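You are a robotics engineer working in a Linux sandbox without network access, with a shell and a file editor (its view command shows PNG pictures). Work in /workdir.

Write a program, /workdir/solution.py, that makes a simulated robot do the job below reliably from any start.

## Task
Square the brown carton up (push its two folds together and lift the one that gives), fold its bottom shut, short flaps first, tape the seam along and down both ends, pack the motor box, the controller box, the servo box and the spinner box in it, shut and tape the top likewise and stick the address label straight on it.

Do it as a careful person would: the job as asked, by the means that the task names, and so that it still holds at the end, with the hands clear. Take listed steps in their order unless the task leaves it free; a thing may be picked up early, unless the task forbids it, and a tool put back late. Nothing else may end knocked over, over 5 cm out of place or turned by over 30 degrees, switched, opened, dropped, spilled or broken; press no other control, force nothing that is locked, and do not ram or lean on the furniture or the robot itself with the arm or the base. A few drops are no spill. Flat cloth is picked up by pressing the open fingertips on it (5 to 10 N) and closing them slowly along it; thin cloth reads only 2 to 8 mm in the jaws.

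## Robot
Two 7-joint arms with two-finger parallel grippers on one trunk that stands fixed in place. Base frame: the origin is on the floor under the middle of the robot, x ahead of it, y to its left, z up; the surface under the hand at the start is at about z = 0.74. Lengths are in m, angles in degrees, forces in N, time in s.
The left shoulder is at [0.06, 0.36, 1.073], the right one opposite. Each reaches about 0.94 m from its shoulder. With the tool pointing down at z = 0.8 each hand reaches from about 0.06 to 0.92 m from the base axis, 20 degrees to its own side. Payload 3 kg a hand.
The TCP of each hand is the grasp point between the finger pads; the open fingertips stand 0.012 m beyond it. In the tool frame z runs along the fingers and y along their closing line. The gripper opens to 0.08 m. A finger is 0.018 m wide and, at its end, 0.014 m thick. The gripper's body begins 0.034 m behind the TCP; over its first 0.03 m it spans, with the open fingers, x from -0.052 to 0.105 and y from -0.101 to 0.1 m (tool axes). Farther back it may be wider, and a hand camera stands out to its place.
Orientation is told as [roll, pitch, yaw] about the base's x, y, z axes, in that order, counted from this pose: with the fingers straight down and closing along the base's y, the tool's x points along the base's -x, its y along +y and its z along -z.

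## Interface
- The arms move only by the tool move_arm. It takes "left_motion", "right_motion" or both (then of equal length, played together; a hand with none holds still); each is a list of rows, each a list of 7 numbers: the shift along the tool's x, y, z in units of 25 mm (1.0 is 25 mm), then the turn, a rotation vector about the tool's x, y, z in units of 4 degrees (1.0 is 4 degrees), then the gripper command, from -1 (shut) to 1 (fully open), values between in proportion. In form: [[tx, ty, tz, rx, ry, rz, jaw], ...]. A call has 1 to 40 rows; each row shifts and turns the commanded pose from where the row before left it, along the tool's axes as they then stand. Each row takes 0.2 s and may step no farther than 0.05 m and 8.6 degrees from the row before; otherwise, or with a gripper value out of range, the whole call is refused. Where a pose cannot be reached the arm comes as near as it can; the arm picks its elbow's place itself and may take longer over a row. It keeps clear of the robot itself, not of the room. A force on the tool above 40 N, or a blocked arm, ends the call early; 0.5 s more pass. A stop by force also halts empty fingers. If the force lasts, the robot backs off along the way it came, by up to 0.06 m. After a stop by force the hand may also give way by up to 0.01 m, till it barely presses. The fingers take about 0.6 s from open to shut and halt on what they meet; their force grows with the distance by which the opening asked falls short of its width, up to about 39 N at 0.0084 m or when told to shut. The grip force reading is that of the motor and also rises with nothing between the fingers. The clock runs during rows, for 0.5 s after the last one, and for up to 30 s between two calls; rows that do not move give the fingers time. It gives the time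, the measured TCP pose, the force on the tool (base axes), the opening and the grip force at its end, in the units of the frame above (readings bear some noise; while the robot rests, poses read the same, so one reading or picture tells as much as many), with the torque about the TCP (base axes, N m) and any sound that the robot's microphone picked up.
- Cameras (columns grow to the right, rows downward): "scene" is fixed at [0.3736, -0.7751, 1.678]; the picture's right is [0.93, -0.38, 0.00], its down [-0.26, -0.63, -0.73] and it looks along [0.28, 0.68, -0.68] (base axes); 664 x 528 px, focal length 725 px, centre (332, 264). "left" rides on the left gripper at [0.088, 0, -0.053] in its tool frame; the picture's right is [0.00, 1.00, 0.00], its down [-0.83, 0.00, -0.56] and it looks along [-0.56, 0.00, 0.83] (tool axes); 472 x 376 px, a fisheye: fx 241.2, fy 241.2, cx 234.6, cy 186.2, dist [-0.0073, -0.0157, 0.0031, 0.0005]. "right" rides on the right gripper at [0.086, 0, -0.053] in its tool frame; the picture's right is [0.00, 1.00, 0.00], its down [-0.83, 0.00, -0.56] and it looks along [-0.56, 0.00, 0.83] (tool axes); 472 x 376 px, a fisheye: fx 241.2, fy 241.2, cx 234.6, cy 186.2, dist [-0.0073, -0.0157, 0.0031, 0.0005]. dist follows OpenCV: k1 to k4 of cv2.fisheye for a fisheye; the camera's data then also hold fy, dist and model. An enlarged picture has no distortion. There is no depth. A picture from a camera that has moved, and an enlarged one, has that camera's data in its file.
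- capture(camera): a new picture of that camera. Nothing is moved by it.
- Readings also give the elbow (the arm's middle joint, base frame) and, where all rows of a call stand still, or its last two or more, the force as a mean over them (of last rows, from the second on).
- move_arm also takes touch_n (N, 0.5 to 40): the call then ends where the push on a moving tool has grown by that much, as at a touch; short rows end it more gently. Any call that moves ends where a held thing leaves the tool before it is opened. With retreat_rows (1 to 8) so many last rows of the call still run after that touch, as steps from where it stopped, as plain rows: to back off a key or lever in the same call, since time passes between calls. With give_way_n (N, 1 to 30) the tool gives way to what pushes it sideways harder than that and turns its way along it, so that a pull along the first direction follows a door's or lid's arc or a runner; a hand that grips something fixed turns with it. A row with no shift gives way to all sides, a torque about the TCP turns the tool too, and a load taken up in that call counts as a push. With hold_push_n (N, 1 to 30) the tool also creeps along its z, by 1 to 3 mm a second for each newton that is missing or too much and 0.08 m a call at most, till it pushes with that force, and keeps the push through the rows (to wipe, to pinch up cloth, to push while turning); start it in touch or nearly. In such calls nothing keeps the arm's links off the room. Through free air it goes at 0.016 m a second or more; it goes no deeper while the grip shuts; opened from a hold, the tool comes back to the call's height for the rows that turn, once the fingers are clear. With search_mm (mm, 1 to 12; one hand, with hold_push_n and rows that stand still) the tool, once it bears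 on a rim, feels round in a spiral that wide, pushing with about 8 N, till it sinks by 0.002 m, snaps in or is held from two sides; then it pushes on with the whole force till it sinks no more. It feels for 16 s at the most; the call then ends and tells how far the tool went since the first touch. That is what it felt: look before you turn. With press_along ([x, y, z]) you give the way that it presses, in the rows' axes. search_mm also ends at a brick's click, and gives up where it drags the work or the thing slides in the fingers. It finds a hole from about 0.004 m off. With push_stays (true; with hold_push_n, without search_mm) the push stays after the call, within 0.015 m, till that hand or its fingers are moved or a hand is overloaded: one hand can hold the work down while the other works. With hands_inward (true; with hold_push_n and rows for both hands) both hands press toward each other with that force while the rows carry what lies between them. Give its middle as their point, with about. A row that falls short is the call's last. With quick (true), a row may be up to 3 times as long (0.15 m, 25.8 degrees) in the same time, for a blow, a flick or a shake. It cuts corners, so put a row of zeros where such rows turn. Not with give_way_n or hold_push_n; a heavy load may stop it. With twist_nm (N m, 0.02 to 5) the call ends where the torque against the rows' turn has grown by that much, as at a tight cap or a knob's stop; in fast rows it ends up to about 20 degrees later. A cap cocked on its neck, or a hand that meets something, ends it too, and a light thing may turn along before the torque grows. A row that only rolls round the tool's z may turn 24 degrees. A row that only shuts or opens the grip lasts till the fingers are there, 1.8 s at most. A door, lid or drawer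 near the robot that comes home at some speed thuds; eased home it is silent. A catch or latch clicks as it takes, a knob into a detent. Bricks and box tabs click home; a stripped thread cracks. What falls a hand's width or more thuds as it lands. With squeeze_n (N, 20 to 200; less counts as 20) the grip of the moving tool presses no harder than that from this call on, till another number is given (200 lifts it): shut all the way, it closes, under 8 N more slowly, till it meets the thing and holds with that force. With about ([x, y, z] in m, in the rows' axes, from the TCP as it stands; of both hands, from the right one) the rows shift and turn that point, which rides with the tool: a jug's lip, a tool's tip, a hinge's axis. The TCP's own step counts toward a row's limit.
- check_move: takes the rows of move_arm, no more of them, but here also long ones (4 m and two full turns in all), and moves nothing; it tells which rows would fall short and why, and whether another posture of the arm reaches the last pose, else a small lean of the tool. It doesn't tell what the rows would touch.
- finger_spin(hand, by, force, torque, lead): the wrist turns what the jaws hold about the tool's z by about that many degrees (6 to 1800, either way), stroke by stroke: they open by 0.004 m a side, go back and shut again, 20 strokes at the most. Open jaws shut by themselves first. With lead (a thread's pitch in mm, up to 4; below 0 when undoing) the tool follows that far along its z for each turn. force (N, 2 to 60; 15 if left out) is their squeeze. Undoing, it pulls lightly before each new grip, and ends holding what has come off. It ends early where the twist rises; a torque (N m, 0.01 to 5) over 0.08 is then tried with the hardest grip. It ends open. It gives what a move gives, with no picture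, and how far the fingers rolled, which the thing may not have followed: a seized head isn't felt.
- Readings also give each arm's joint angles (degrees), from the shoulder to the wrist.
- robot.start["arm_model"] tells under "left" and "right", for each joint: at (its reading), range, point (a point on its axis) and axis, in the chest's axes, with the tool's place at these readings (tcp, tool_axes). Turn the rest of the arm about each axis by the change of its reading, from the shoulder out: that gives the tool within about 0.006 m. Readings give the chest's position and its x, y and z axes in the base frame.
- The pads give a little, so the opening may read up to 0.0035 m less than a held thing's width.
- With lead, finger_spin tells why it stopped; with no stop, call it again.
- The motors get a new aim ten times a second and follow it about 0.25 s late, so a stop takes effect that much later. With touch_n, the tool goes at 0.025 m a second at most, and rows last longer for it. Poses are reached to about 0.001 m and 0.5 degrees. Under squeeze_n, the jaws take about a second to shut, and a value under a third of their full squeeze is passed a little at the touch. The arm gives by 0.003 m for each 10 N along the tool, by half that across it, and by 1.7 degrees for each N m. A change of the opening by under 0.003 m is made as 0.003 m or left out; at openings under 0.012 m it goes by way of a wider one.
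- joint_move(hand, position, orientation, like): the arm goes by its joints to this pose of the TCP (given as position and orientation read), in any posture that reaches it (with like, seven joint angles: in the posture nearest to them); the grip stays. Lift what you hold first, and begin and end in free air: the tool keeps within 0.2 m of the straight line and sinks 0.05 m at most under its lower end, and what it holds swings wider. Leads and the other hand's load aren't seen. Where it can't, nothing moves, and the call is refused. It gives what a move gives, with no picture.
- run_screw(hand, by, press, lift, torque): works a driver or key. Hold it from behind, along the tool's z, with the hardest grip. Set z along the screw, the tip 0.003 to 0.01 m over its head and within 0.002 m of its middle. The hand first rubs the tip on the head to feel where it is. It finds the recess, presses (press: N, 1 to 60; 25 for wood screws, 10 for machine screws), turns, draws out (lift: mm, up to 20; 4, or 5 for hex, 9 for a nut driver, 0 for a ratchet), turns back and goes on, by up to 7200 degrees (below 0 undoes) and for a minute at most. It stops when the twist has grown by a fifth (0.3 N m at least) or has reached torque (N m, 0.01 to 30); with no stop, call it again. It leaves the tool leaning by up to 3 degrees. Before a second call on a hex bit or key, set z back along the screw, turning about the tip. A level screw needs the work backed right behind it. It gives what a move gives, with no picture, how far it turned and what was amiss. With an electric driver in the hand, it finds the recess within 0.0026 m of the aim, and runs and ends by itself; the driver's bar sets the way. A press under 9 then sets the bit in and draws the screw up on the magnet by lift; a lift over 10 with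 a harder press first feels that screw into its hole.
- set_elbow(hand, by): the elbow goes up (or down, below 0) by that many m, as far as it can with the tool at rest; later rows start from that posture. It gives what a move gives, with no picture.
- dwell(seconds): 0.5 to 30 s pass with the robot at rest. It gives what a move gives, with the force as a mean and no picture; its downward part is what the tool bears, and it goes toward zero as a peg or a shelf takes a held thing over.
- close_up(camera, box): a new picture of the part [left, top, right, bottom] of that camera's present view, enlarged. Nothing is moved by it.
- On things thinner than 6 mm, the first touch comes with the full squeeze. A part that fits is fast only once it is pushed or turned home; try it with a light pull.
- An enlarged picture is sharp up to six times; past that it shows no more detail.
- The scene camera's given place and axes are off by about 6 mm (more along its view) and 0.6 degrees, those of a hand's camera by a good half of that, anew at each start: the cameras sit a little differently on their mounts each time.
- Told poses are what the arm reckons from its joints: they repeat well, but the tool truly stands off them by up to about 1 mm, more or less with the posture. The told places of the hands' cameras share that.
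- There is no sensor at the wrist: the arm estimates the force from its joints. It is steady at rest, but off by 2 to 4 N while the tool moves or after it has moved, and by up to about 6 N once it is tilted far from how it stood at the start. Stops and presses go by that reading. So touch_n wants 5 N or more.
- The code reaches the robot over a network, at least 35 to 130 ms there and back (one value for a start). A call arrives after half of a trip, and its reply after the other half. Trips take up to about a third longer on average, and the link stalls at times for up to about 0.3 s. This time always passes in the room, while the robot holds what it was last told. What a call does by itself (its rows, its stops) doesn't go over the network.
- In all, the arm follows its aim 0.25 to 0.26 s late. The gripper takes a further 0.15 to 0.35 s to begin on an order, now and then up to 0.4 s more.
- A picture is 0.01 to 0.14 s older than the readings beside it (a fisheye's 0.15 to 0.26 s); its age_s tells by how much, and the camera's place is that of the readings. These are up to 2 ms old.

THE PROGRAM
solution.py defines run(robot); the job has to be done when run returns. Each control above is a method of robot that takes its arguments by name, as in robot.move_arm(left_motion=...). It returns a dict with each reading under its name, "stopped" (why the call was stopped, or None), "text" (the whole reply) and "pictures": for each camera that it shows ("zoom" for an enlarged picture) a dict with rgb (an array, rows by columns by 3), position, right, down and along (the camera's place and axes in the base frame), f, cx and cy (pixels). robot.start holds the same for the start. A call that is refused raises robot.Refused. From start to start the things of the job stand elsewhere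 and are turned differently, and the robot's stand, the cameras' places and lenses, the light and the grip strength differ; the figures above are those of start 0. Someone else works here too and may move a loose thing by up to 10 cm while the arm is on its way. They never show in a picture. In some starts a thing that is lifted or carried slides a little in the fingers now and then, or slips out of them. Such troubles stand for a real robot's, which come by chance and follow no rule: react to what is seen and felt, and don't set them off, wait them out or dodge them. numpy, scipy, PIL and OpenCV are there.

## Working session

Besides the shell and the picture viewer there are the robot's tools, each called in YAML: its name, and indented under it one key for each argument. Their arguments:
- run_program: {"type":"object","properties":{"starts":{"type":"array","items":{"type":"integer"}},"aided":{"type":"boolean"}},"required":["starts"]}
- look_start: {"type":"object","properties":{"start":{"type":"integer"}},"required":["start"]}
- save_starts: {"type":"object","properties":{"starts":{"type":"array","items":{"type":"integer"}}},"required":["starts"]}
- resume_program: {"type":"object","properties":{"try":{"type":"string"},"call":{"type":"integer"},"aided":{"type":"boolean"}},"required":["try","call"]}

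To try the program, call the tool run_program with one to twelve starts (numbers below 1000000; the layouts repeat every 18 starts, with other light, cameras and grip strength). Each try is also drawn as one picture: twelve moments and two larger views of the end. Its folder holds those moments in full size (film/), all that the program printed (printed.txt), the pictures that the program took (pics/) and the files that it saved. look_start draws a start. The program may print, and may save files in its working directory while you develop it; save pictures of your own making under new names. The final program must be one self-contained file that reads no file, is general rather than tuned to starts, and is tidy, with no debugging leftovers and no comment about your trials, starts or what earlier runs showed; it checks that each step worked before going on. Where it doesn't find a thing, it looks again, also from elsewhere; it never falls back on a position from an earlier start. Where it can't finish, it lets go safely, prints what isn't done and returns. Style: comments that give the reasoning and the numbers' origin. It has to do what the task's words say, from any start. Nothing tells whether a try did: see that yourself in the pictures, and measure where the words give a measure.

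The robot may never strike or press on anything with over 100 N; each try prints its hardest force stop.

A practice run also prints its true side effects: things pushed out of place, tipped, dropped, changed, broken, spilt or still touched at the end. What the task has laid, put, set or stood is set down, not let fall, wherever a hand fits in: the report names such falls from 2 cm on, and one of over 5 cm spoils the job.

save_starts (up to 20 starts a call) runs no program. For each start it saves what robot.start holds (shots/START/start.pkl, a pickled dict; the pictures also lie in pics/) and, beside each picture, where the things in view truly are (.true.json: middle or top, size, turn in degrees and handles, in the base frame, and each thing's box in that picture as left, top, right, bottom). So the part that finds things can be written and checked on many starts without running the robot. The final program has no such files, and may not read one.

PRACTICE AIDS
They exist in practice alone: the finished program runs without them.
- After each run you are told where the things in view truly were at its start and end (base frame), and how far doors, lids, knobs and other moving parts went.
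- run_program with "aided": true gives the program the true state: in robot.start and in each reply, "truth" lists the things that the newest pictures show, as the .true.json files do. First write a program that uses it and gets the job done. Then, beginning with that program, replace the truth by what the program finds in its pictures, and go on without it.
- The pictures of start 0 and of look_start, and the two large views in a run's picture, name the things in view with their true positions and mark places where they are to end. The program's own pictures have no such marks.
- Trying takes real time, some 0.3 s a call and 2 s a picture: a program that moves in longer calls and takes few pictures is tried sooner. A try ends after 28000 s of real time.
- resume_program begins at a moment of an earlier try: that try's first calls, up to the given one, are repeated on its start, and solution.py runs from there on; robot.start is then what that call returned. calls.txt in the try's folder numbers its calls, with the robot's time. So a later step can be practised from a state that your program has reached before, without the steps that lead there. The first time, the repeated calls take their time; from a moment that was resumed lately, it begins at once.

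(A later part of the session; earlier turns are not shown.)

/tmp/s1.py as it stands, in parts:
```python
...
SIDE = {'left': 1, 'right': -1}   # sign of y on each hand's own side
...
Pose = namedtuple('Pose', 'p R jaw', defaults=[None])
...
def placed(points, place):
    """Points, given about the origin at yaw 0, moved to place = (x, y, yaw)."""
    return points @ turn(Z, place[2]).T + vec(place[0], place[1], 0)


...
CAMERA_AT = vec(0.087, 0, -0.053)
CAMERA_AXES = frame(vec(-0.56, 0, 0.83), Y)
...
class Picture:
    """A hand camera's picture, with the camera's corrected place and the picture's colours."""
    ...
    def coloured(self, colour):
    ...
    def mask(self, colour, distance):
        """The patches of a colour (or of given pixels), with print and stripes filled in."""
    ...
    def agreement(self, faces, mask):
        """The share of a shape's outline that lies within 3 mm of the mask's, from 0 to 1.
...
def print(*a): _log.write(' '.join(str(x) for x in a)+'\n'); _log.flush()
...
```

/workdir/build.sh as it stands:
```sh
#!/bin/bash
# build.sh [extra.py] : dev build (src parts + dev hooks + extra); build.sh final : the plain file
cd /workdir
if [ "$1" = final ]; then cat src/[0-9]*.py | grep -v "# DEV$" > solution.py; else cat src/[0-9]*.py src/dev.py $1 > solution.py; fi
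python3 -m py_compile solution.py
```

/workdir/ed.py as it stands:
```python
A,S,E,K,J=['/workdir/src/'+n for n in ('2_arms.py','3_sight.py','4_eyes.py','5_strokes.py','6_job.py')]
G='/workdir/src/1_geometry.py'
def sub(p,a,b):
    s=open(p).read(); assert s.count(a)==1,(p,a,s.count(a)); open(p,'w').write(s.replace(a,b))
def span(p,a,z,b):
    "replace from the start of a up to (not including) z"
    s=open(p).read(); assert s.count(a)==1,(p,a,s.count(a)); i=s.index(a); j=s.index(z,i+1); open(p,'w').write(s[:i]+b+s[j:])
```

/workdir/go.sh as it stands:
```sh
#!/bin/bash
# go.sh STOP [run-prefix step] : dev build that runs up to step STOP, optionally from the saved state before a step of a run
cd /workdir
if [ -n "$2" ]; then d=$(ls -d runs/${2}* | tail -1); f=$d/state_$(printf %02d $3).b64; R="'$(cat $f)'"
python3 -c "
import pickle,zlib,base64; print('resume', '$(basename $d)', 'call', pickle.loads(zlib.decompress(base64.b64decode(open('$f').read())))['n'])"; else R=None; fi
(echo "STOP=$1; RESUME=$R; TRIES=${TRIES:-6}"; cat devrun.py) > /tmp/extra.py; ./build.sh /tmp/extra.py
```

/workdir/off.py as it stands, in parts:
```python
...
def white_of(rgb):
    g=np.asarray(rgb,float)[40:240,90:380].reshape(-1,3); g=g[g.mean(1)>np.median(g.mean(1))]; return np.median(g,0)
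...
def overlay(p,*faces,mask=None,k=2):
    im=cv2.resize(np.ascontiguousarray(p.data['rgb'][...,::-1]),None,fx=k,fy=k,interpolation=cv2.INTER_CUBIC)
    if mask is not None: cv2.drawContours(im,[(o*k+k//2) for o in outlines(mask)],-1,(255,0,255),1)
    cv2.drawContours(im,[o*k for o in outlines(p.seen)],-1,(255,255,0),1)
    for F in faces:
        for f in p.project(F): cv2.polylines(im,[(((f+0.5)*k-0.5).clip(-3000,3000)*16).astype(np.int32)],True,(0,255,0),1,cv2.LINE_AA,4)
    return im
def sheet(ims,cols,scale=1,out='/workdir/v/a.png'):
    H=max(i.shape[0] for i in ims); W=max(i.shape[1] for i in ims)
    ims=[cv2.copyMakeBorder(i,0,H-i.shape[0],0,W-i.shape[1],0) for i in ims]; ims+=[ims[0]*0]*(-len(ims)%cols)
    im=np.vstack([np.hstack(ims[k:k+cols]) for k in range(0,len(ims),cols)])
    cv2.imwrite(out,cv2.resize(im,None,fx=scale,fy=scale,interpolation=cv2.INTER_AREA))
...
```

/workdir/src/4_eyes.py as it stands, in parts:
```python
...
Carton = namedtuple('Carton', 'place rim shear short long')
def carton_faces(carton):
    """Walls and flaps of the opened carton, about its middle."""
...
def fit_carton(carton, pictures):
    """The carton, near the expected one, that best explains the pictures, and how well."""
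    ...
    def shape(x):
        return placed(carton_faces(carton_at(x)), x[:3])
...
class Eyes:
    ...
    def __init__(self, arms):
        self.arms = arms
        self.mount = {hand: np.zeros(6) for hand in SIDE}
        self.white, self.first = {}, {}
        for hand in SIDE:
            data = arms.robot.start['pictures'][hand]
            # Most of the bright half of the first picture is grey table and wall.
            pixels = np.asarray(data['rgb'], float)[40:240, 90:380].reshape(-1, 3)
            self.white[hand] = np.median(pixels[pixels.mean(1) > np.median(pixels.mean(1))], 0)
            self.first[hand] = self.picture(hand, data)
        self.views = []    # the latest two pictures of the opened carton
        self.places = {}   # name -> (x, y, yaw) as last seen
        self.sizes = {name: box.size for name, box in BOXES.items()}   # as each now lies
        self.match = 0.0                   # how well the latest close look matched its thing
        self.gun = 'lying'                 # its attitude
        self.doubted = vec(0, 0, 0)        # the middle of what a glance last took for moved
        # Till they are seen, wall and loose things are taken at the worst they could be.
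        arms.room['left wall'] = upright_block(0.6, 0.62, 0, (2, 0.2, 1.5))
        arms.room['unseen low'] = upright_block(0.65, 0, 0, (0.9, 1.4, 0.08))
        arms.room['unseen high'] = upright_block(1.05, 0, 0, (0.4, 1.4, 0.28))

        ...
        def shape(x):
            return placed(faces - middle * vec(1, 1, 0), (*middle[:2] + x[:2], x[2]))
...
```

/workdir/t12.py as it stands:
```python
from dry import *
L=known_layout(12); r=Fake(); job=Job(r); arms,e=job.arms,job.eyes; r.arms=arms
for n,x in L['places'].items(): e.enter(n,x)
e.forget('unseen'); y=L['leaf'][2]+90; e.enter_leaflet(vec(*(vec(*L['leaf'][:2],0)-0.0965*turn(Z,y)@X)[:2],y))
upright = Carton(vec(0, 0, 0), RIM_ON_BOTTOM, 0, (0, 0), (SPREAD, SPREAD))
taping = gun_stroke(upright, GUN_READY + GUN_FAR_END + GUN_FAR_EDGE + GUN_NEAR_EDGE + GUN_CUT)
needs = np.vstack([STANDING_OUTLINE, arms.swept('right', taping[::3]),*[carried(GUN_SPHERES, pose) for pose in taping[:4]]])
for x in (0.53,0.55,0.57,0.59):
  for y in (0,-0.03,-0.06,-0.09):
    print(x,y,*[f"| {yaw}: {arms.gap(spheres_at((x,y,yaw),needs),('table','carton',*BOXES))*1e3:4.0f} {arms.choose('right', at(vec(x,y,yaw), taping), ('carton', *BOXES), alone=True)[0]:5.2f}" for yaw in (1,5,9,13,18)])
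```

```bash
cd /workdir; cat off.py; sed -n 1,186p src/3_sight.py; ls runs/089_start31/pics | grep zoom.png | tail -42 | tr '\n' ' '; cat runs/089_start31/pics/831_zoom.json | head -c 600
```

```text
# offline helpers: exec the src parts, load pictures
import glob,pickle,json,os,time
for f in sorted(glob.glob('/workdir/src/[0-9]*.py')): exec(compile(open(f).read(),f,'exec'))
np.set_printoptions(precision=4,suppress=True,linewidth=200)
from lay import layout
def white_of(rgb):
    g=np.asarray(rgb,float)[40:240,90:380].reshape(-1,3); g=g[g.mean(1)>np.median(g.mean(1))]; return np.median(g,0)
def start_pics(i):
    s=pickle.load(open(f'/workdir/shots/{i}/start.pkl','rb')); out={}
    for h in SIDE:
        R=Rotation.from_euler('xyz',s[h+'_orientation'],degrees=True).as_matrix()@DOWN
        out[h]=Picture(s['pictures'][h],Pose(vec(*s[h+'_position']),R,0.08),np.zeros(6),white_of(s['pictures'][h]['rgb']))
    return out
def shots(run):
    out=[]
    with open(sorted(glob.glob(f'/workdir/runs/{run}*'))[0]+'/shots.pkl','rb') as f:
        while True:
            try: s=pickle.load(f)
            except EOFError: return out
            s['data']['rgb']=cv2.imdecode(s['data']['rgb'],1); out.append(s)
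def overlay(p,*faces,mask=None,k=2):
    im=cv2.resize(np.ascontiguousarray(p.data['rgb'][...,::-1]),None,fx=k,fy=k,interpolation=cv2.INTER_CUBIC)
    if mask is not None: cv2.drawContours(im,[(o*k+k//2) for o in outlines(mask)],-1,(255,0,255),1)
    cv2.drawContours(im,[o*k for o in outlines(p.seen)],-1,(255,255,0),1)
    for F in faces:
        for f in p.project(F): cv2.polylines(im,[(((f+0.5)*k-0.5).clip(-3000,3000)*16).astype(np.int32)],True,(0,255,0),1,cv2.LINE_AA,4)
    return im
def sheet(ims,cols,scale=1,out='/workdir/v/a.png'):
    H=max(i.shape[0] for i in ims); W=max(i.shape[1] for i in ims)
    ims=[cv2.copyMakeBorder(i,0,H-i.shape[0],0,W-i.shape[1],0) for i in ims]; ims+=[ims[0]*0]*(-len(ims)%cols)
    im=np.vstack([np.hstack(ims[k:k+cols]) for k in range(0,len(ims),cols)])
    cv2.imwrite(out,cv2.resize(im,None,fx=scale,fy=scale,interpolation=cv2.INTER_AREA))
class FA:
    def __init__(s): s.room={}
def fake_eyes():
    e=Eyes.__new__(Eyes); e.arms=FA(); e.places={}; e.sizes={n:b.size for n,b in BOXES.items()}; return e
def run_pics(run,mounts=True):
    "shots of a run as Pictures (with the mounts that its log reports)"
    d=sorted(glob.glob(f'/workdir/runs/{run}*'))[0]; mount={h:np.zeros(6) for h in SIDE}
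    lines=list(open(d+'/log.txt'))
    if not any(l.startswith('mount') for l in lines):
        for f in sorted(glob.glob(f'/workdir/runs/*_start{d.split("start")[-1]}/log.txt')):
            if f<d: lines+=[l for l in open(f) if l.startswith('mount')]
    for l in lines:
        if l.startswith('mount') and mounts: mount[l.split()[1]]=np.array(l[l.index('[')+1:l.index(']')].split(),float)*[1e-3,1e-3,1e-3,1,1,1]
    white={h:white_of(cv2.imread(glob.glob(f'/workdir/runs/*_start{d.split("start")[-1]}/pics/000_{h}.png')[0])[...,::-1]) for h in SIDE}
    S=shots(run)
    for s in S:
        if s['hand'] in SIDE: s['pic']=Picture(s['data'],Pose(*s['pose']),mount[s['hand']],white[s['hand']])
    return S
TRUE={'flat':'brown carton','gun':'red tape gun','label':'address label'}
def true_place(T,n):
    t=T.get(TRUE.get(n,n))
    if not t: return None
    y=t['yaw']+(90 if n=='label' else 0); c=vec(*t['centre'])+turn(Z,y)@{'flat':vec(0.075,0,0),'gun':vec(0.035,0.007,0)}.get(n,vec(0,0,0))
    return vec(c[0],c[1],y)
def true_carton(T,rim):
    f,b=T['brown carton'],T['brown carton back wall']; g=lambda n:T.get('brown carton '+n,{}).get('now',0)
    c=(vec(*f['centre'])+vec(*b['centre']))/2; e='bottom' if rim==RIM_ON_FLAPS else 'top'
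    return Carton(vec(c[0],c[1],f['yaw']),rim,90-g('left wall'),(g(f'right {e} flap'),g(f'left {e} flap')),(g(f'back {e} flap'),g(f'front {e} flap')))
# ======================================================================================
# Sight: things are found by their colour and measured by fitting their outline
# ======================================================================================

# Hue range and least saturation of each colour, with the grey table balanced to white.
# The ranges lie round the things' hues: card 32, tape 26, boxes 49, 149, 217 and 3.
COLOURS = {'card': (15, 41, 0.22), 'yellow': (41, 70, 0.4), 'green': (100, 185, 0.08),
           'blue': (195, 240, 0.22), 'red': (-25, 13, 0.3), 'slate': (190, 250, 0.07)}
GLOSSY = ('yellow', 'green', 'blue', 'red')
# Where a hand camera sits and how it is turned (tool frame), from the robot's description.
CAMERA_AT = vec(0.087, 0, -0.053)
CAMERA_AXES = frame(vec(-0.56, 0, 0.83), Y)
RIM = 48   # points round each face of a shape


def sample(image, uv):
    """An image's values at points (..., 2) between its pixels."""
    points = np.asarray(uv, np.float32)
    grid = points.reshape(-1, points.shape[-2], 2)
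    values = cv2.remap(np.asarray(image, np.float32), grid, None, cv2.INTER_LINEAR,
                       borderMode=cv2.BORDER_REPLICATE)
    return values.reshape(points.shape[:-1])


def signed_distance(mask):
    """Pixels from a mask's outline, negative inside."""
    inside = cv2.distanceTransform(mask.astype(np.uint8), cv2.DIST_L2, 0)
    outside = cv2.distanceTransform((~mask).astype(np.uint8), cv2.DIST_L2, 0)
    return np.where(mask, 0.5 - inside, outside - 0.5).clip(-200, 200)


def outlines(mask):
    return cv2.findContours(mask.astype(np.uint8), cv2.RETR_EXTERNAL, cv2.CHAIN_APPROX_NONE)[0]


class Picture:
    """A hand camera's picture, with the camera's corrected place and the picture's colours."""

    def __init__(self, data, tool, mount, white):
        self.data, self.tool = data, tool
        # mount is the camera's error on the hand: a shift and a turn, in the tool frame.
        swing = Rotation.from_rotvec(tool.R @ mount[3:], degrees=True).as_matrix()
        self.position = data['position'] + tool.R @ mount[:3]
        self.axes = swing @ np.column_stack([data['right'], data['down'], data['along']])
        self.f, self.centre = data['f'], vec(data['cx'], data['cy'])
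        self.lens = None
        if data.get('model') == 'fisheye':
            angles = np.linspace(0, 1.5, 300)
            self.lens = angles, angles * np.polyval([*data['dist'][::-1], 1], angles ** 2)

        rgb = cv2.GaussianBlur(np.asarray(data['rgb'], np.float32), (0, 0), 0.8) / white
        self.shape = rgb.shape[:2]
        self.value = rgb.mean(-1)
        # The 0.08 keeps the grain of dark pixels from counting as colour.
        warm = (rgb[..., 0] - rgb[..., 1:].mean(-1)) / (self.value + 0.08)
        green = cos(30) * (rgb[..., 1] - rgb[..., 2]) / (self.value + 0.08)
        self.hue = (np.degrees(np.arctan2(green, warm)) + 60) % 360 - 60
        self.saturation = np.hypot(warm, green)

        # Rays that cross the fingers' plane outside the jaws, or the gripper's body, show
        # the hand itself; those over 58 degrees off the axis show the lens's black rim.
        rays = self.rays(np.dstack(np.mgrid[:self.shape[0], :self.shape[1]][::-1]))
        local, eye = rays @ tool.R, (self.position - tool.p) @ tool.R
        _, y, z = np.moveaxis(eye + local * (eye[0] / np.maximum(-local[..., :1], 1e-6)), -1, 0)
        self.seen = ~(((z < TIP + 0.008) & (np.abs(y) > tool.jaw / 2 - 0.006)) | (z < -0.028))
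        self.seen &= local @ CAMERA_AXES[:, 2] > cos(58)
        self.seen[[0, -1]] = self.seen[:, [0, -1]] = False

    def project(self, points):
        local = (points - self.position) @ self.axes
        if self.lens is None:
            return self.centre + self.f * local[..., :2] / np.maximum(local[..., 2:], 0.01)
        off = np.linalg.norm(local[..., :2], axis=-1, keepdims=True) + 1e-9
        radius = np.interp(np.arctan2(off, local[..., 2:]), *self.lens)
        return self.centre + self.f * radius * local[..., :2] / off

    def rays(self, uv):
        flat = (uv - self.centre) / self.f
        off = np.linalg.norm(flat, axis=-1, keepdims=True) + 1e-9
        angle = np.arctan(off) if self.lens is None else np.interp(off, *self.lens[::-1])
        return np.concatenate([flat / off * np.sin(angle), np.cos(angle)], -1) @ self.axes.T

    def on_level(self, uv, z):
        """Where the rays through these pixels come down to height z."""
        rays = self.rays(uv)
        return self.position + rays * (z - self.position[2]) / np.minimum(rays[..., 2:], -0.01)

    def coloured(self, colour):
        low, high, least = COLOURS[colour]
        saturation = self.saturation * ((self.hue > low) & (self.hue < high) & self.seen)
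        if colour in GLOSSY:
            # The lamps' glare adds white: at 1.1 times the table's brightness it leaves the hue,
            # but less than half the saturation.
            saturation = saturation * ((self.value / 0.7) ** 2).clip(1, 2.5)
        # Edges are blurred: they lie where the colour has fallen to about 0.4 of that beside them.
        beside = cv2.dilate(saturation.astype(np.float32), np.ones((9, 9)))
        return (saturation > 0.4 * beside) & (beside > least)

    def mask(self, colour, distance):
        """The patches of a colour (or of given pixels), with print and stripes filled in."""
        pixels = self.coloured(colour) if isinstance(colour, str) else colour
        size = int(0.011 * self.f / distance) | 1
        mask = cv2.medianBlur(pixels.astype(np.uint8), 3)
        mask = cv2.morphologyEx(mask, cv2.MORPH_CLOSE,
                                cv2.getStructuringElement(cv2.MORPH_ELLIPSE, (size, size)))
        return cv2.drawContours(mask, outlines(mask), -1, 1, -1) > 0

    def draw(self, faces):
        """The mask that a shape (faces, points, 3) would leave."""
        mask = np.zeros(self.shape, np.uint8)
        for face in (self.project(faces).clip(-2000, 2000) * 16).round().astype(np.int32):
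            cv2.fillPoly(mask, [face], 1, shift=4)
        return mask > 0

    def cover(self, faces, mask):
        """The share of a shape that lies on a mask."""
        drawn = self.draw(faces)
        return np.count_nonzero(drawn & mask) / max(np.count_nonzero(drawn), 1)

    def match(self, faces, mask):
        """How well a shape and the patches that it touches cover each other, from 0 to 1."""
        drawn = self.draw(faces)
        count, patches = cv2.connectedComponents(mask.astype(np.uint8))
        touched = np.bincount(patches[drawn], minlength=count) > 0
        touched[0] = False
        # What cannot be seen counts half against it.
        either = ((touched[patches] | drawn) & self.seen).sum() + (drawn & ~self.seen).sum() / 2
        return (drawn & mask & self.seen).sum() / max(either, 1)

    def agreement(self, faces, mask):
        """The share of a shape's outline that lies within 3 mm of the mask's, from 0 to 1.

        Unlike match, it suffers little when something of the same colour shows behind."""
        distance = np.linalg.norm(faces.mean((0, 1)) - self.position)
        found = outlines(self.mask(self.draw(faces), distance))
        if not found:
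            return 0.0
        u, v = np.vstack(found)[:, 0].T
        seen = cv2.erode(self.seen.astype(np.uint8), np.ones((5, 5)))[v, u] > 0
        near = np.abs(signed_distance(mask)[v, u]) < 1 + 0.003 * self.f / distance
        return (near & seen).sum() / (seen.sum() + (~seen).sum() / 2)


def outline_at(mask):
    """A function that gives, at pixels uv, the distance from a mask's outline and its slope."""
    field = cv2.GaussianBlur(signed_distance(mask), (0, 0), 0.7)
    down, across = np.gradient(cv2.GaussianBlur(field, (0, 0), 1.5))
    return lambda uv: (sample(field, uv), np.stack([sample(across, uv), sample(down, uv)], -1))


def fit(guess, spread, views, slack=0.016):
    """Adjust parameters till each shape's outline lies on that of its mask.

    views holds (picture, mask, function from parameters to faces); spread says how far each
    parameter may be off. Points farther than slack from the mask's outline count less, and
    slack shrinks to 2 mm, so that hidden or merged parts end up with no say."""
    guess, spread = np.array(guess, float), np.array(spread, float)
    found = [outline_at(mask) for _, mask, _ in views]
    x = guess.copy()
    for scale in np.maximum(slack * 0.75 ** np.arange(14), 0.002):
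        rows, misses = [np.eye(len(x))], [(x - guess) / spread]
        for (picture, _, shape), observed in zip(views, found):
            faces = shape(x)
            uv = picture.project(faces)
            depth, outward = outline_at(picture.draw(faces))(uv)
            miss, slope = observed(uv)
            # Points count that are on the shape's outline, in view, and face as the mask's edge.
            seen = sample(cv2.erode(picture.seen.astype(np.uint8), np.ones((5, 5))), uv) > 0.99
            use = (depth > -1.5) & seen & ((outward * slope).sum(-1) > 0.2)
            if not use.any():
                continue
            metres = np.linalg.norm(faces[use] - picture.position, axis=1) / picture.f
            miss = miss[use] * metres
            moved = np.array([picture.project(shape(x + d)[use]) - uv[use]
                              for d in np.diag(spread) / 1000]) * 1000
            # A mask may be a little too fat or thin all round; that must not shift the fit.
            if scale < 0.004:
                miss -= np.clip(np.median(miss), -0.001, 0.001)
            weight = 1 / (1 + (miss / scale) ** 2) / (2 * scale)
            rows.append((moved * slope[use]).sum(-1).T * (metres * weight)[:, None])
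            misses.append(miss * weight)
        x -= spread * np.linalg.lstsq(np.vstack(rows), np.concatenate(misses), rcond=None)[0]
    return x


# ---- shapes, as arrays (faces, points round each face, 3) ----
453_zoom.png 457_zoom.png 462_zoom.png 466_zoom.png 487_zoom.png 491_zoom.png 508_zoom.png 513_zoom.png 528_zoom.png 532_zoom.png 546_zoom.png 550_zoom.png 566_zoom.png 570_zoom.png 585_zoom.png 589_zoom.png 602_zoom.png 606_zoom.png 623_zoom.png 627_zoom.png 641_zoom.png 645_zoom.png 659_zoom.png 663_zoom.png 679_zoom.png 683_zoom.png 699_zoom.png 703_zoom.png 716_zoom.png 720_zoom.png 737_zoom.png 741_zoom.png 756_zoom.png 760_zoom.png 773_zoom.png 777_zoom.png 794_zoom.png 798_zoom.png 813_zoom.png 817_zoom.png 831_zoom.png 835_zoom.png {"position": [0.4862, 0.1904, 1.0971], "right": [0.8165, 0.5774, -0.0038], "down": [0.2888, -0.4027, 0.8686], "along": [0.5, -0.7103, -0.4955], "f": 330.7, "cx": 236.1, "cy": 364.7, "age_s": 0.225}
```

```bash
cd /workdir; python3 -c "
from PIL import Image
a=[Image.open(f'runs/089_start31/pics/{n}_zoom.png') for n in (831,835)]
W=sum(i.width for i in a);H=max(i.height for i in a)
o=Image.new('RGB',(W,H));x=0
for i in a:o.paste(i,(x,0));x+=i.width
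o.save('v/a.png');print(o.size)"
```

```text
(944, 472)
```

View /workdir/v/a.png

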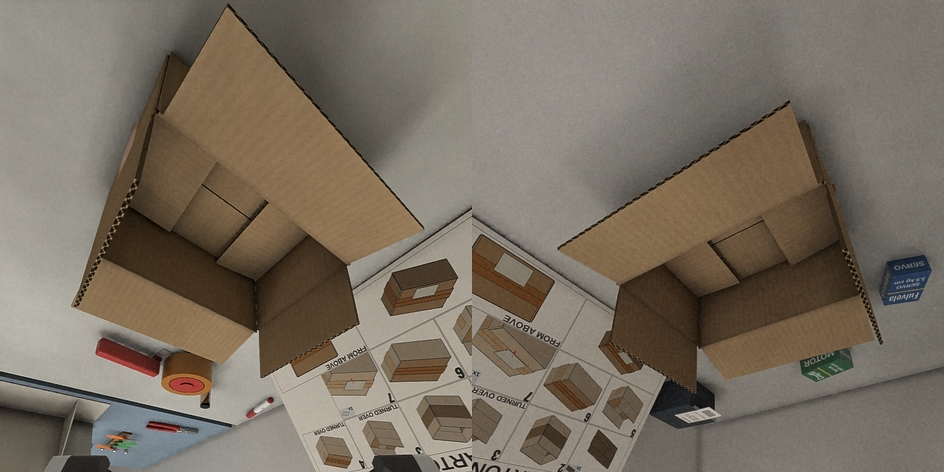

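```bash
cd /workdir; cat > t11.py <<'EOF'
# t11.py RUN 'Carton(...)' n1 n2 : carton fit on a final build's own pictures (no mount correction)
from off import *
import sys
d=sorted(glob.glob(f'/workdir/runs/{sys.argv[1]}*'))[0]
def load(n,hand):
    f=glob.glob(f'{d}/pics/{n:03d}_*.png')[0]; data=json.load(open(f[:-3]+'json'))
    data={k:(np.array(v) if isinstance(v,list) else v) for k,v in data.items()}; data['rgb']=cv2.imread(f)[...,::-1]
    R=np.column_stack([data['right'],data['down'],data['along']])@CAMERA_AXES.T
    return Picture(data,Pose(data['position']-R@CAMERA_AT,R,0.08),np.zeros(6),white_of(cv2.imread(f'{d}/pics/000_{hand}.png')[...,::-1]))
if __name__=='__main__':
    P=[load(int(n),h) for n,h in zip(sys.argv[3:5],SIDE)]
    m,f=fit_carton(eval(sys.argv[2]),P); print(m,f)
    F=placed(carton_faces(f),f.place)
    for p in P: print(p.agreement(F,p.mask('card',0.4)))
    sheet([overlay(p,F,mask=p.mask('card',0.4),k=1) for p in P],2)
EOF
python3 t11.py 089_start31 "Carton(vec(0.613,-0.021,-4),RIM_ON_BOTTOM,0,(0,0),(-76,-76))" 831 835
```

```text
0.6488027569913681 Carton(place=array([ 0.6145, -0.0158, -4.2113]), rim=0.838, shear=np.float64(-3.377892519729433), short=array([-0.0594,  0.0642]), long=array([-78.529 , -80.2607]))
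0.8797284190106692
0.41787709497206704
```

View /workdir/v/a.png

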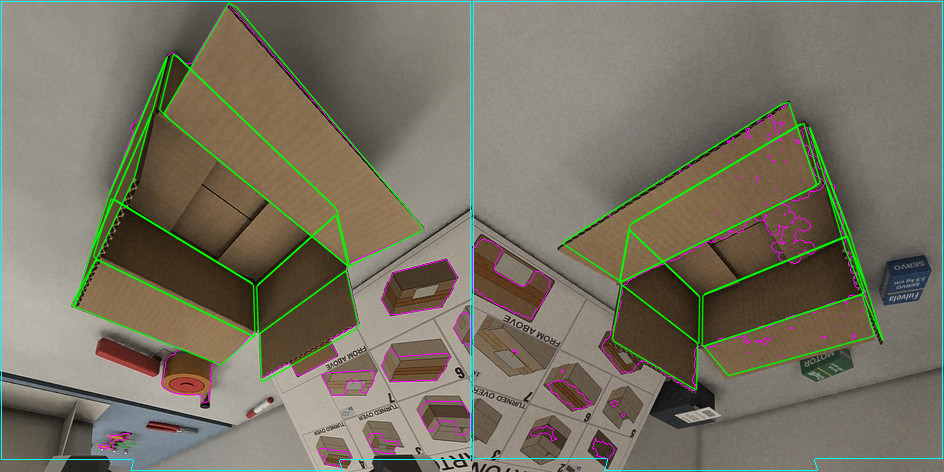

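```bash
cd /workdir; cat > /tmp/w.py <<'EOF'
import sys; sys.argv=['x','089_start31']
exec(open('/workdir/t11.py').read().split("if __name__")[0])
for n,h,pts in ((831,'left',[(300,150),(150,310),(400,60),(50,60)]),(835,'right',[(200,200),(320,330),(100,60),(400,60)])):
    p=load(n,h); w=white_of(cv2.imread(f'{d}/pics/000_{h}.png')[...,::-1]); print(h,w,w/w.mean())
    for u,v in pts: s=np.s_[v-8:v+8,u-8:u+8]; print('  ',(u,v),np.median(p.hue[s]).round(1),np.median(p.saturation[s]).round(3),np.median(p.value[s]).round(2),np.median(p.data['rgb'][s].reshape(-1,3),0))
sheet([cv2.imread(f'{d}/pics/000_{h}.png') for h in SIDE],2)
EOF
python3 /tmp/w.py 2>&1 || (cd /workdir; PYTHONPATH=/workdir python3 /tmp/w.py)
```

```text
left [155. 152. 142.] [1.0356 1.0156 0.9488]
   (300, 150) 31.3 0.329 0.74 [138. 113.  83.]
   (150, 310) 31.2 0.348 0.73 [139. 112.  81.]
   (400, 60) 41.0 0.028 0.78 [122.  118.5 108. ]
   (50, 60) 133.3 0.004 0.97 [151. 147. 138.]
right [138. 120. 110.] [1.125  0.9783 0.8967]
   (200, 200) 46.3 0.252 0.86 [134. 109.  78.]
   (320, 330) 43.5 0.257 0.74 [117.  93.  67.]
   (100, 60) 194.0 0.118 1.17 [148. 144. 137.]
   (400, 60) 188.6 0.099 0.97 [124. 119. 111.]
```

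View /workdir/v/a.png

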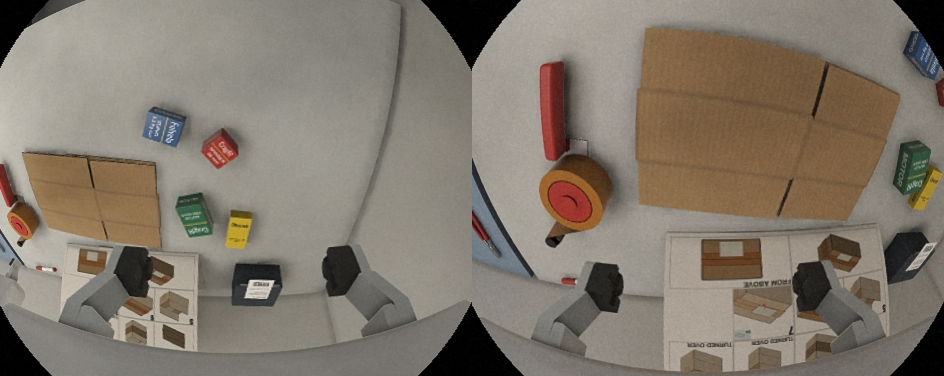

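```bash
cd /workdir; cat > /tmp/w2.py <<'EOF'
from off import *
def white2(rgb):
    px=np.asarray(rgb,float)[10:240,60:410].reshape(-1,3)
    px=px[np.ptp(px,axis=1)<0.28*px.mean(1)]
    return np.median(px[px.mean(1)>np.median(px.mean(1))],0),len(px)
seen=set()
for f in sorted(glob.glob('/workdir/shots/*/pics/000_right.png')+glob.glob('/workdir/runs/*/pics/000_right.png')):
    k=f.split('/')[3].split('start')[-1]
    if k in seen: continue
    rgb=cv2.imread(f)[...,::-1]
    if rgb.shape[0]!=376: continue
    seen.add(k); out=k.rjust(4)
    for h in SIDE:
        rgb=cv2.imread(f.replace('right',h))[...,::-1]
        a=white_of(rgb); b,n=white2(rgb)
        out+=f' | {np.round(b/b.mean(),2)} {b.mean():.0f} n{n//1000} d={np.abs(a/a.mean()-b/b.mean()).max():.3f} v={b.mean()/a.mean():.2f}'
    print(out)
EOF
PYTHONPATH=/workdir python3 /tmp/w2.py
```

```text
Traceback (most recent call last):
  File "/tmp/w2.py", line 1, in <module>
    from off import *
  File "/workdir/off.py", line 3, in <module>
    for f in sorted(glob.glob('/workdir/src/[0-9]*.py')): exec(compile(open(f).read(),f,'exec'))
                                                          ~~~~^^^^^^^^^^^^^^^^^^^^^^^^^^^^^^^^^^
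  File "/workdir/src/1_geometry.py", line 10, in <module>
    import cv2
ModuleNotFoundError: No module named 'cv2'
```

```bash
cd /workdir; cp /tmp/w2.py t12.py; python3 t12.py
```

```text
   1 | [1.03 1.02 0.95] 140 n65 d=0.000 v=1.00 | [1.07 1.   0.93] 168 n56 d=0.004 v=1.00
  14 | [1.01 1.   0.99] 161 n73 d=0.000 v=1.01 | [1.04 1.   0.95] 157 n48 d=0.002 v=1.09
   9 | [1.04 1.02 0.94] 154 n74 d=0.004 v=1.00 | [1.08 1.   0.92] 187 n51 d=0.003 v=1.06
  15 | [1.   1.01 0.98] 173 n68 d=0.000 v=1.01 | [1.01 1.02 0.98] 232 n37 d=0.001 v=1.04
   5 | [1.01 1.01 0.99] 176 n71 d=0.000 v=1.01 | [1.   1.01 0.99] 154 n46 d=0.005 v=1.05
   6 | [1.05 1.   0.95] 157 n72 d=0.004 v=0.99 | [1.05 1.   0.95] 195 n46 d=0.002 v=1.04
   0 | [1.01 1.01 0.98] 181 n62 d=0.004 v=1.01 | [1.1  0.99 0.91] 182 n47 d=0.002 v=1.02
   2 | [1.06 1.01 0.94] 132 n65 d=0.005 v=1.01 | [1.07 1.   0.93] 169 n47 d=0.002 v=1.03
   3 | [1.03 1.01 0.97] 169 n70 d=0.004 v=1.00 | [1.05 1.01 0.94] 168 n56 d=0.001 v=1.02
   4 | [1.08 1.   0.91] 174 n72 d=0.001 v=1.01 | [1.07 1.   0.93] 158 n45 d=0.002 v=1.03
   8 | [0.99 1.02 0.99] 194 n72 d=0.003 v=1.00 | [0.99 1.01 1.  ] 166 n54 d=0.006 v=1.02
  10 | [1.07 1.01 0.92] 158 n72 d=0.001 v=1.01 | [1.07 1.02 0.91] 176 n49 d=0.001 v=1.04
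   7 | [1.   1.   0.99] 168 n74 d=0.004 v=1.00 | [1.02 1.   0.98] 196 n52 d=0.003 v=1.02
  11 | [1.03 1.02 0.95] 137 n62 d=0.005 v=1.01 | [1.05 1.01 0.95] 159 n55 d=0.006 v=1.03
  12 | [1.07 1.02 0.92] 162 n72 d=0.004 v=1.00 | [1.09 1.02 0.89] 132 n52 d=0.005 v=1.08
  13 | [1.02 1.02 0.96] 163 n74 d=0.004 v=1.00 | [1.03 1.02 0.95] 183 n48 d=0.005 v=1.11
  16 | [1.08 1.02 0.9 ] 157 n74 d=0.004 v=1.00 | [1.04 1.02 0.94] 160 n59 d=0.006 v=1.03
  17 | [1.01 1.02 0.98] 173 n71 d=0.000 v=1.00 | [0.98 1.02 1.  ] 179 n36 d=0.026 v=1.20
  27 | [0.96 1.01 1.03] 155 n74 d=0.004 v=1.00 | [0.94 1.01 1.04] 162 n36 d=0.001 v=1.06
  30 | [1.06 1.02 0.92] 182 n70 d=0.000 v=1.00 | [1.05 1.02 0.93] 213 n39 d=0.008 v=1.07
  31 | [1.04 1.01 0.95] 151 n69 d=0.005 v=1.01 | [1.05 1.01 0.95] 155 n33 d=0.080 v=1.26
```

```bash
cd /workdir; python3 - <<'EOF'
from ed import *
span(E,"            # Most of the bright half of the first picture","            self.first[hand] = self.picture",'''            self.white[hand] = table_colour(data['rgb'])
''')
sub(S,'''class Picture:
''','''def table_colour(rgb):
    """What a camera makes of the lit grey table: the brighter half of all that is not coloured."""
    pixels = np.asarray(rgb, float)[10:240, 60:410].reshape(-1, 3)   # without fingers and black rim
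    white = np.ones(3)
    # A colour cast spreads grey's channels by up to 0.2 of their mean; card's differ by 0.4 or more.
    for spread in (0.3, 0.15):
        balanced = pixels / white
        grey = pixels[np.ptp(balanced, axis=1) < spread * balanced.mean(1)]
        white = np.median(grey[grey.mean(1) >= np.median(grey.mean(1))], 0)
    return white


class Picture:
''')
s=open('off.py').read()
i=s.index('def white_of');j=s.index('def start_pics')
open('off.py','w').write(s[:i]+'white_of=table_colour\n'+s[j:])
EOF
python3 t11.py 089_start31 "Carton(vec(0.613,-0.021,-4),RIM_ON_BOTTOM,0,(0,0),(-76,-76))" 831 835; grep -n -i "force\|stop" runs/089_start30/calls.txt | head -5 | cut -c1-200; sed -n 95,135p runs/089_start30/calls.txt | cut -c1-90 | tr '\n' ';'
```

```text
0.8165005935073562 Carton(place=array([ 0.6149, -0.0154, -4.192 ]), rim=0.838, shear=np.float64(-2.865283320122988), short=array([-0.0171,  0.1063]), long=array([-74.5638, -79.0686]))
0.8050682261208577
0.8279329608938547
95 122.9 s move_arm;96 123.7 s move_arm;97 125.6 s move_arm;98 129.2 s move_arm;99 131.8 s move_arm;100 132.5 s move_arm;101 133.3 s move_arm;102 134.2 s move_arm;103 135.0 s move_arm;104 135.8 s move_arm;105 136.5 s move_arm;106 137.3 s move_arm;107 138.1 s move_arm;108 138.8 s move_arm;109 139.6 s move_arm;110 141.2 s dwell;111 146.1 s move_arm;112 147.7 s joint_move;113 149.2 s joint_move;114 150.2 s dwell;115 150.3 s close_up;116 151.9 s joint_move;117 153.4 s joint_move;118 154.5 s dwell;119 154.6 s close_up;120 157.7 s joint_move;121 159.5 s joint_move;122 161.3 s joint_move;123 162.9 s joint_move;124 164.5 s joint_move;125 165.7 s move_arm;126 167.8 s move_arm;127 169.6 s move_arm;128 177.2 s move_arm;129 178.6 s move_arm;130 180.1 s move_arm;131 181.3 s move_arm;132 183.1 s joint_move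;133 184.8 s joint_move;134 186.5 s joint_move;135 187.9 s joint_move;
```

```bash
cd /workdir
./go.sh 20
```

```text
(no output)
```

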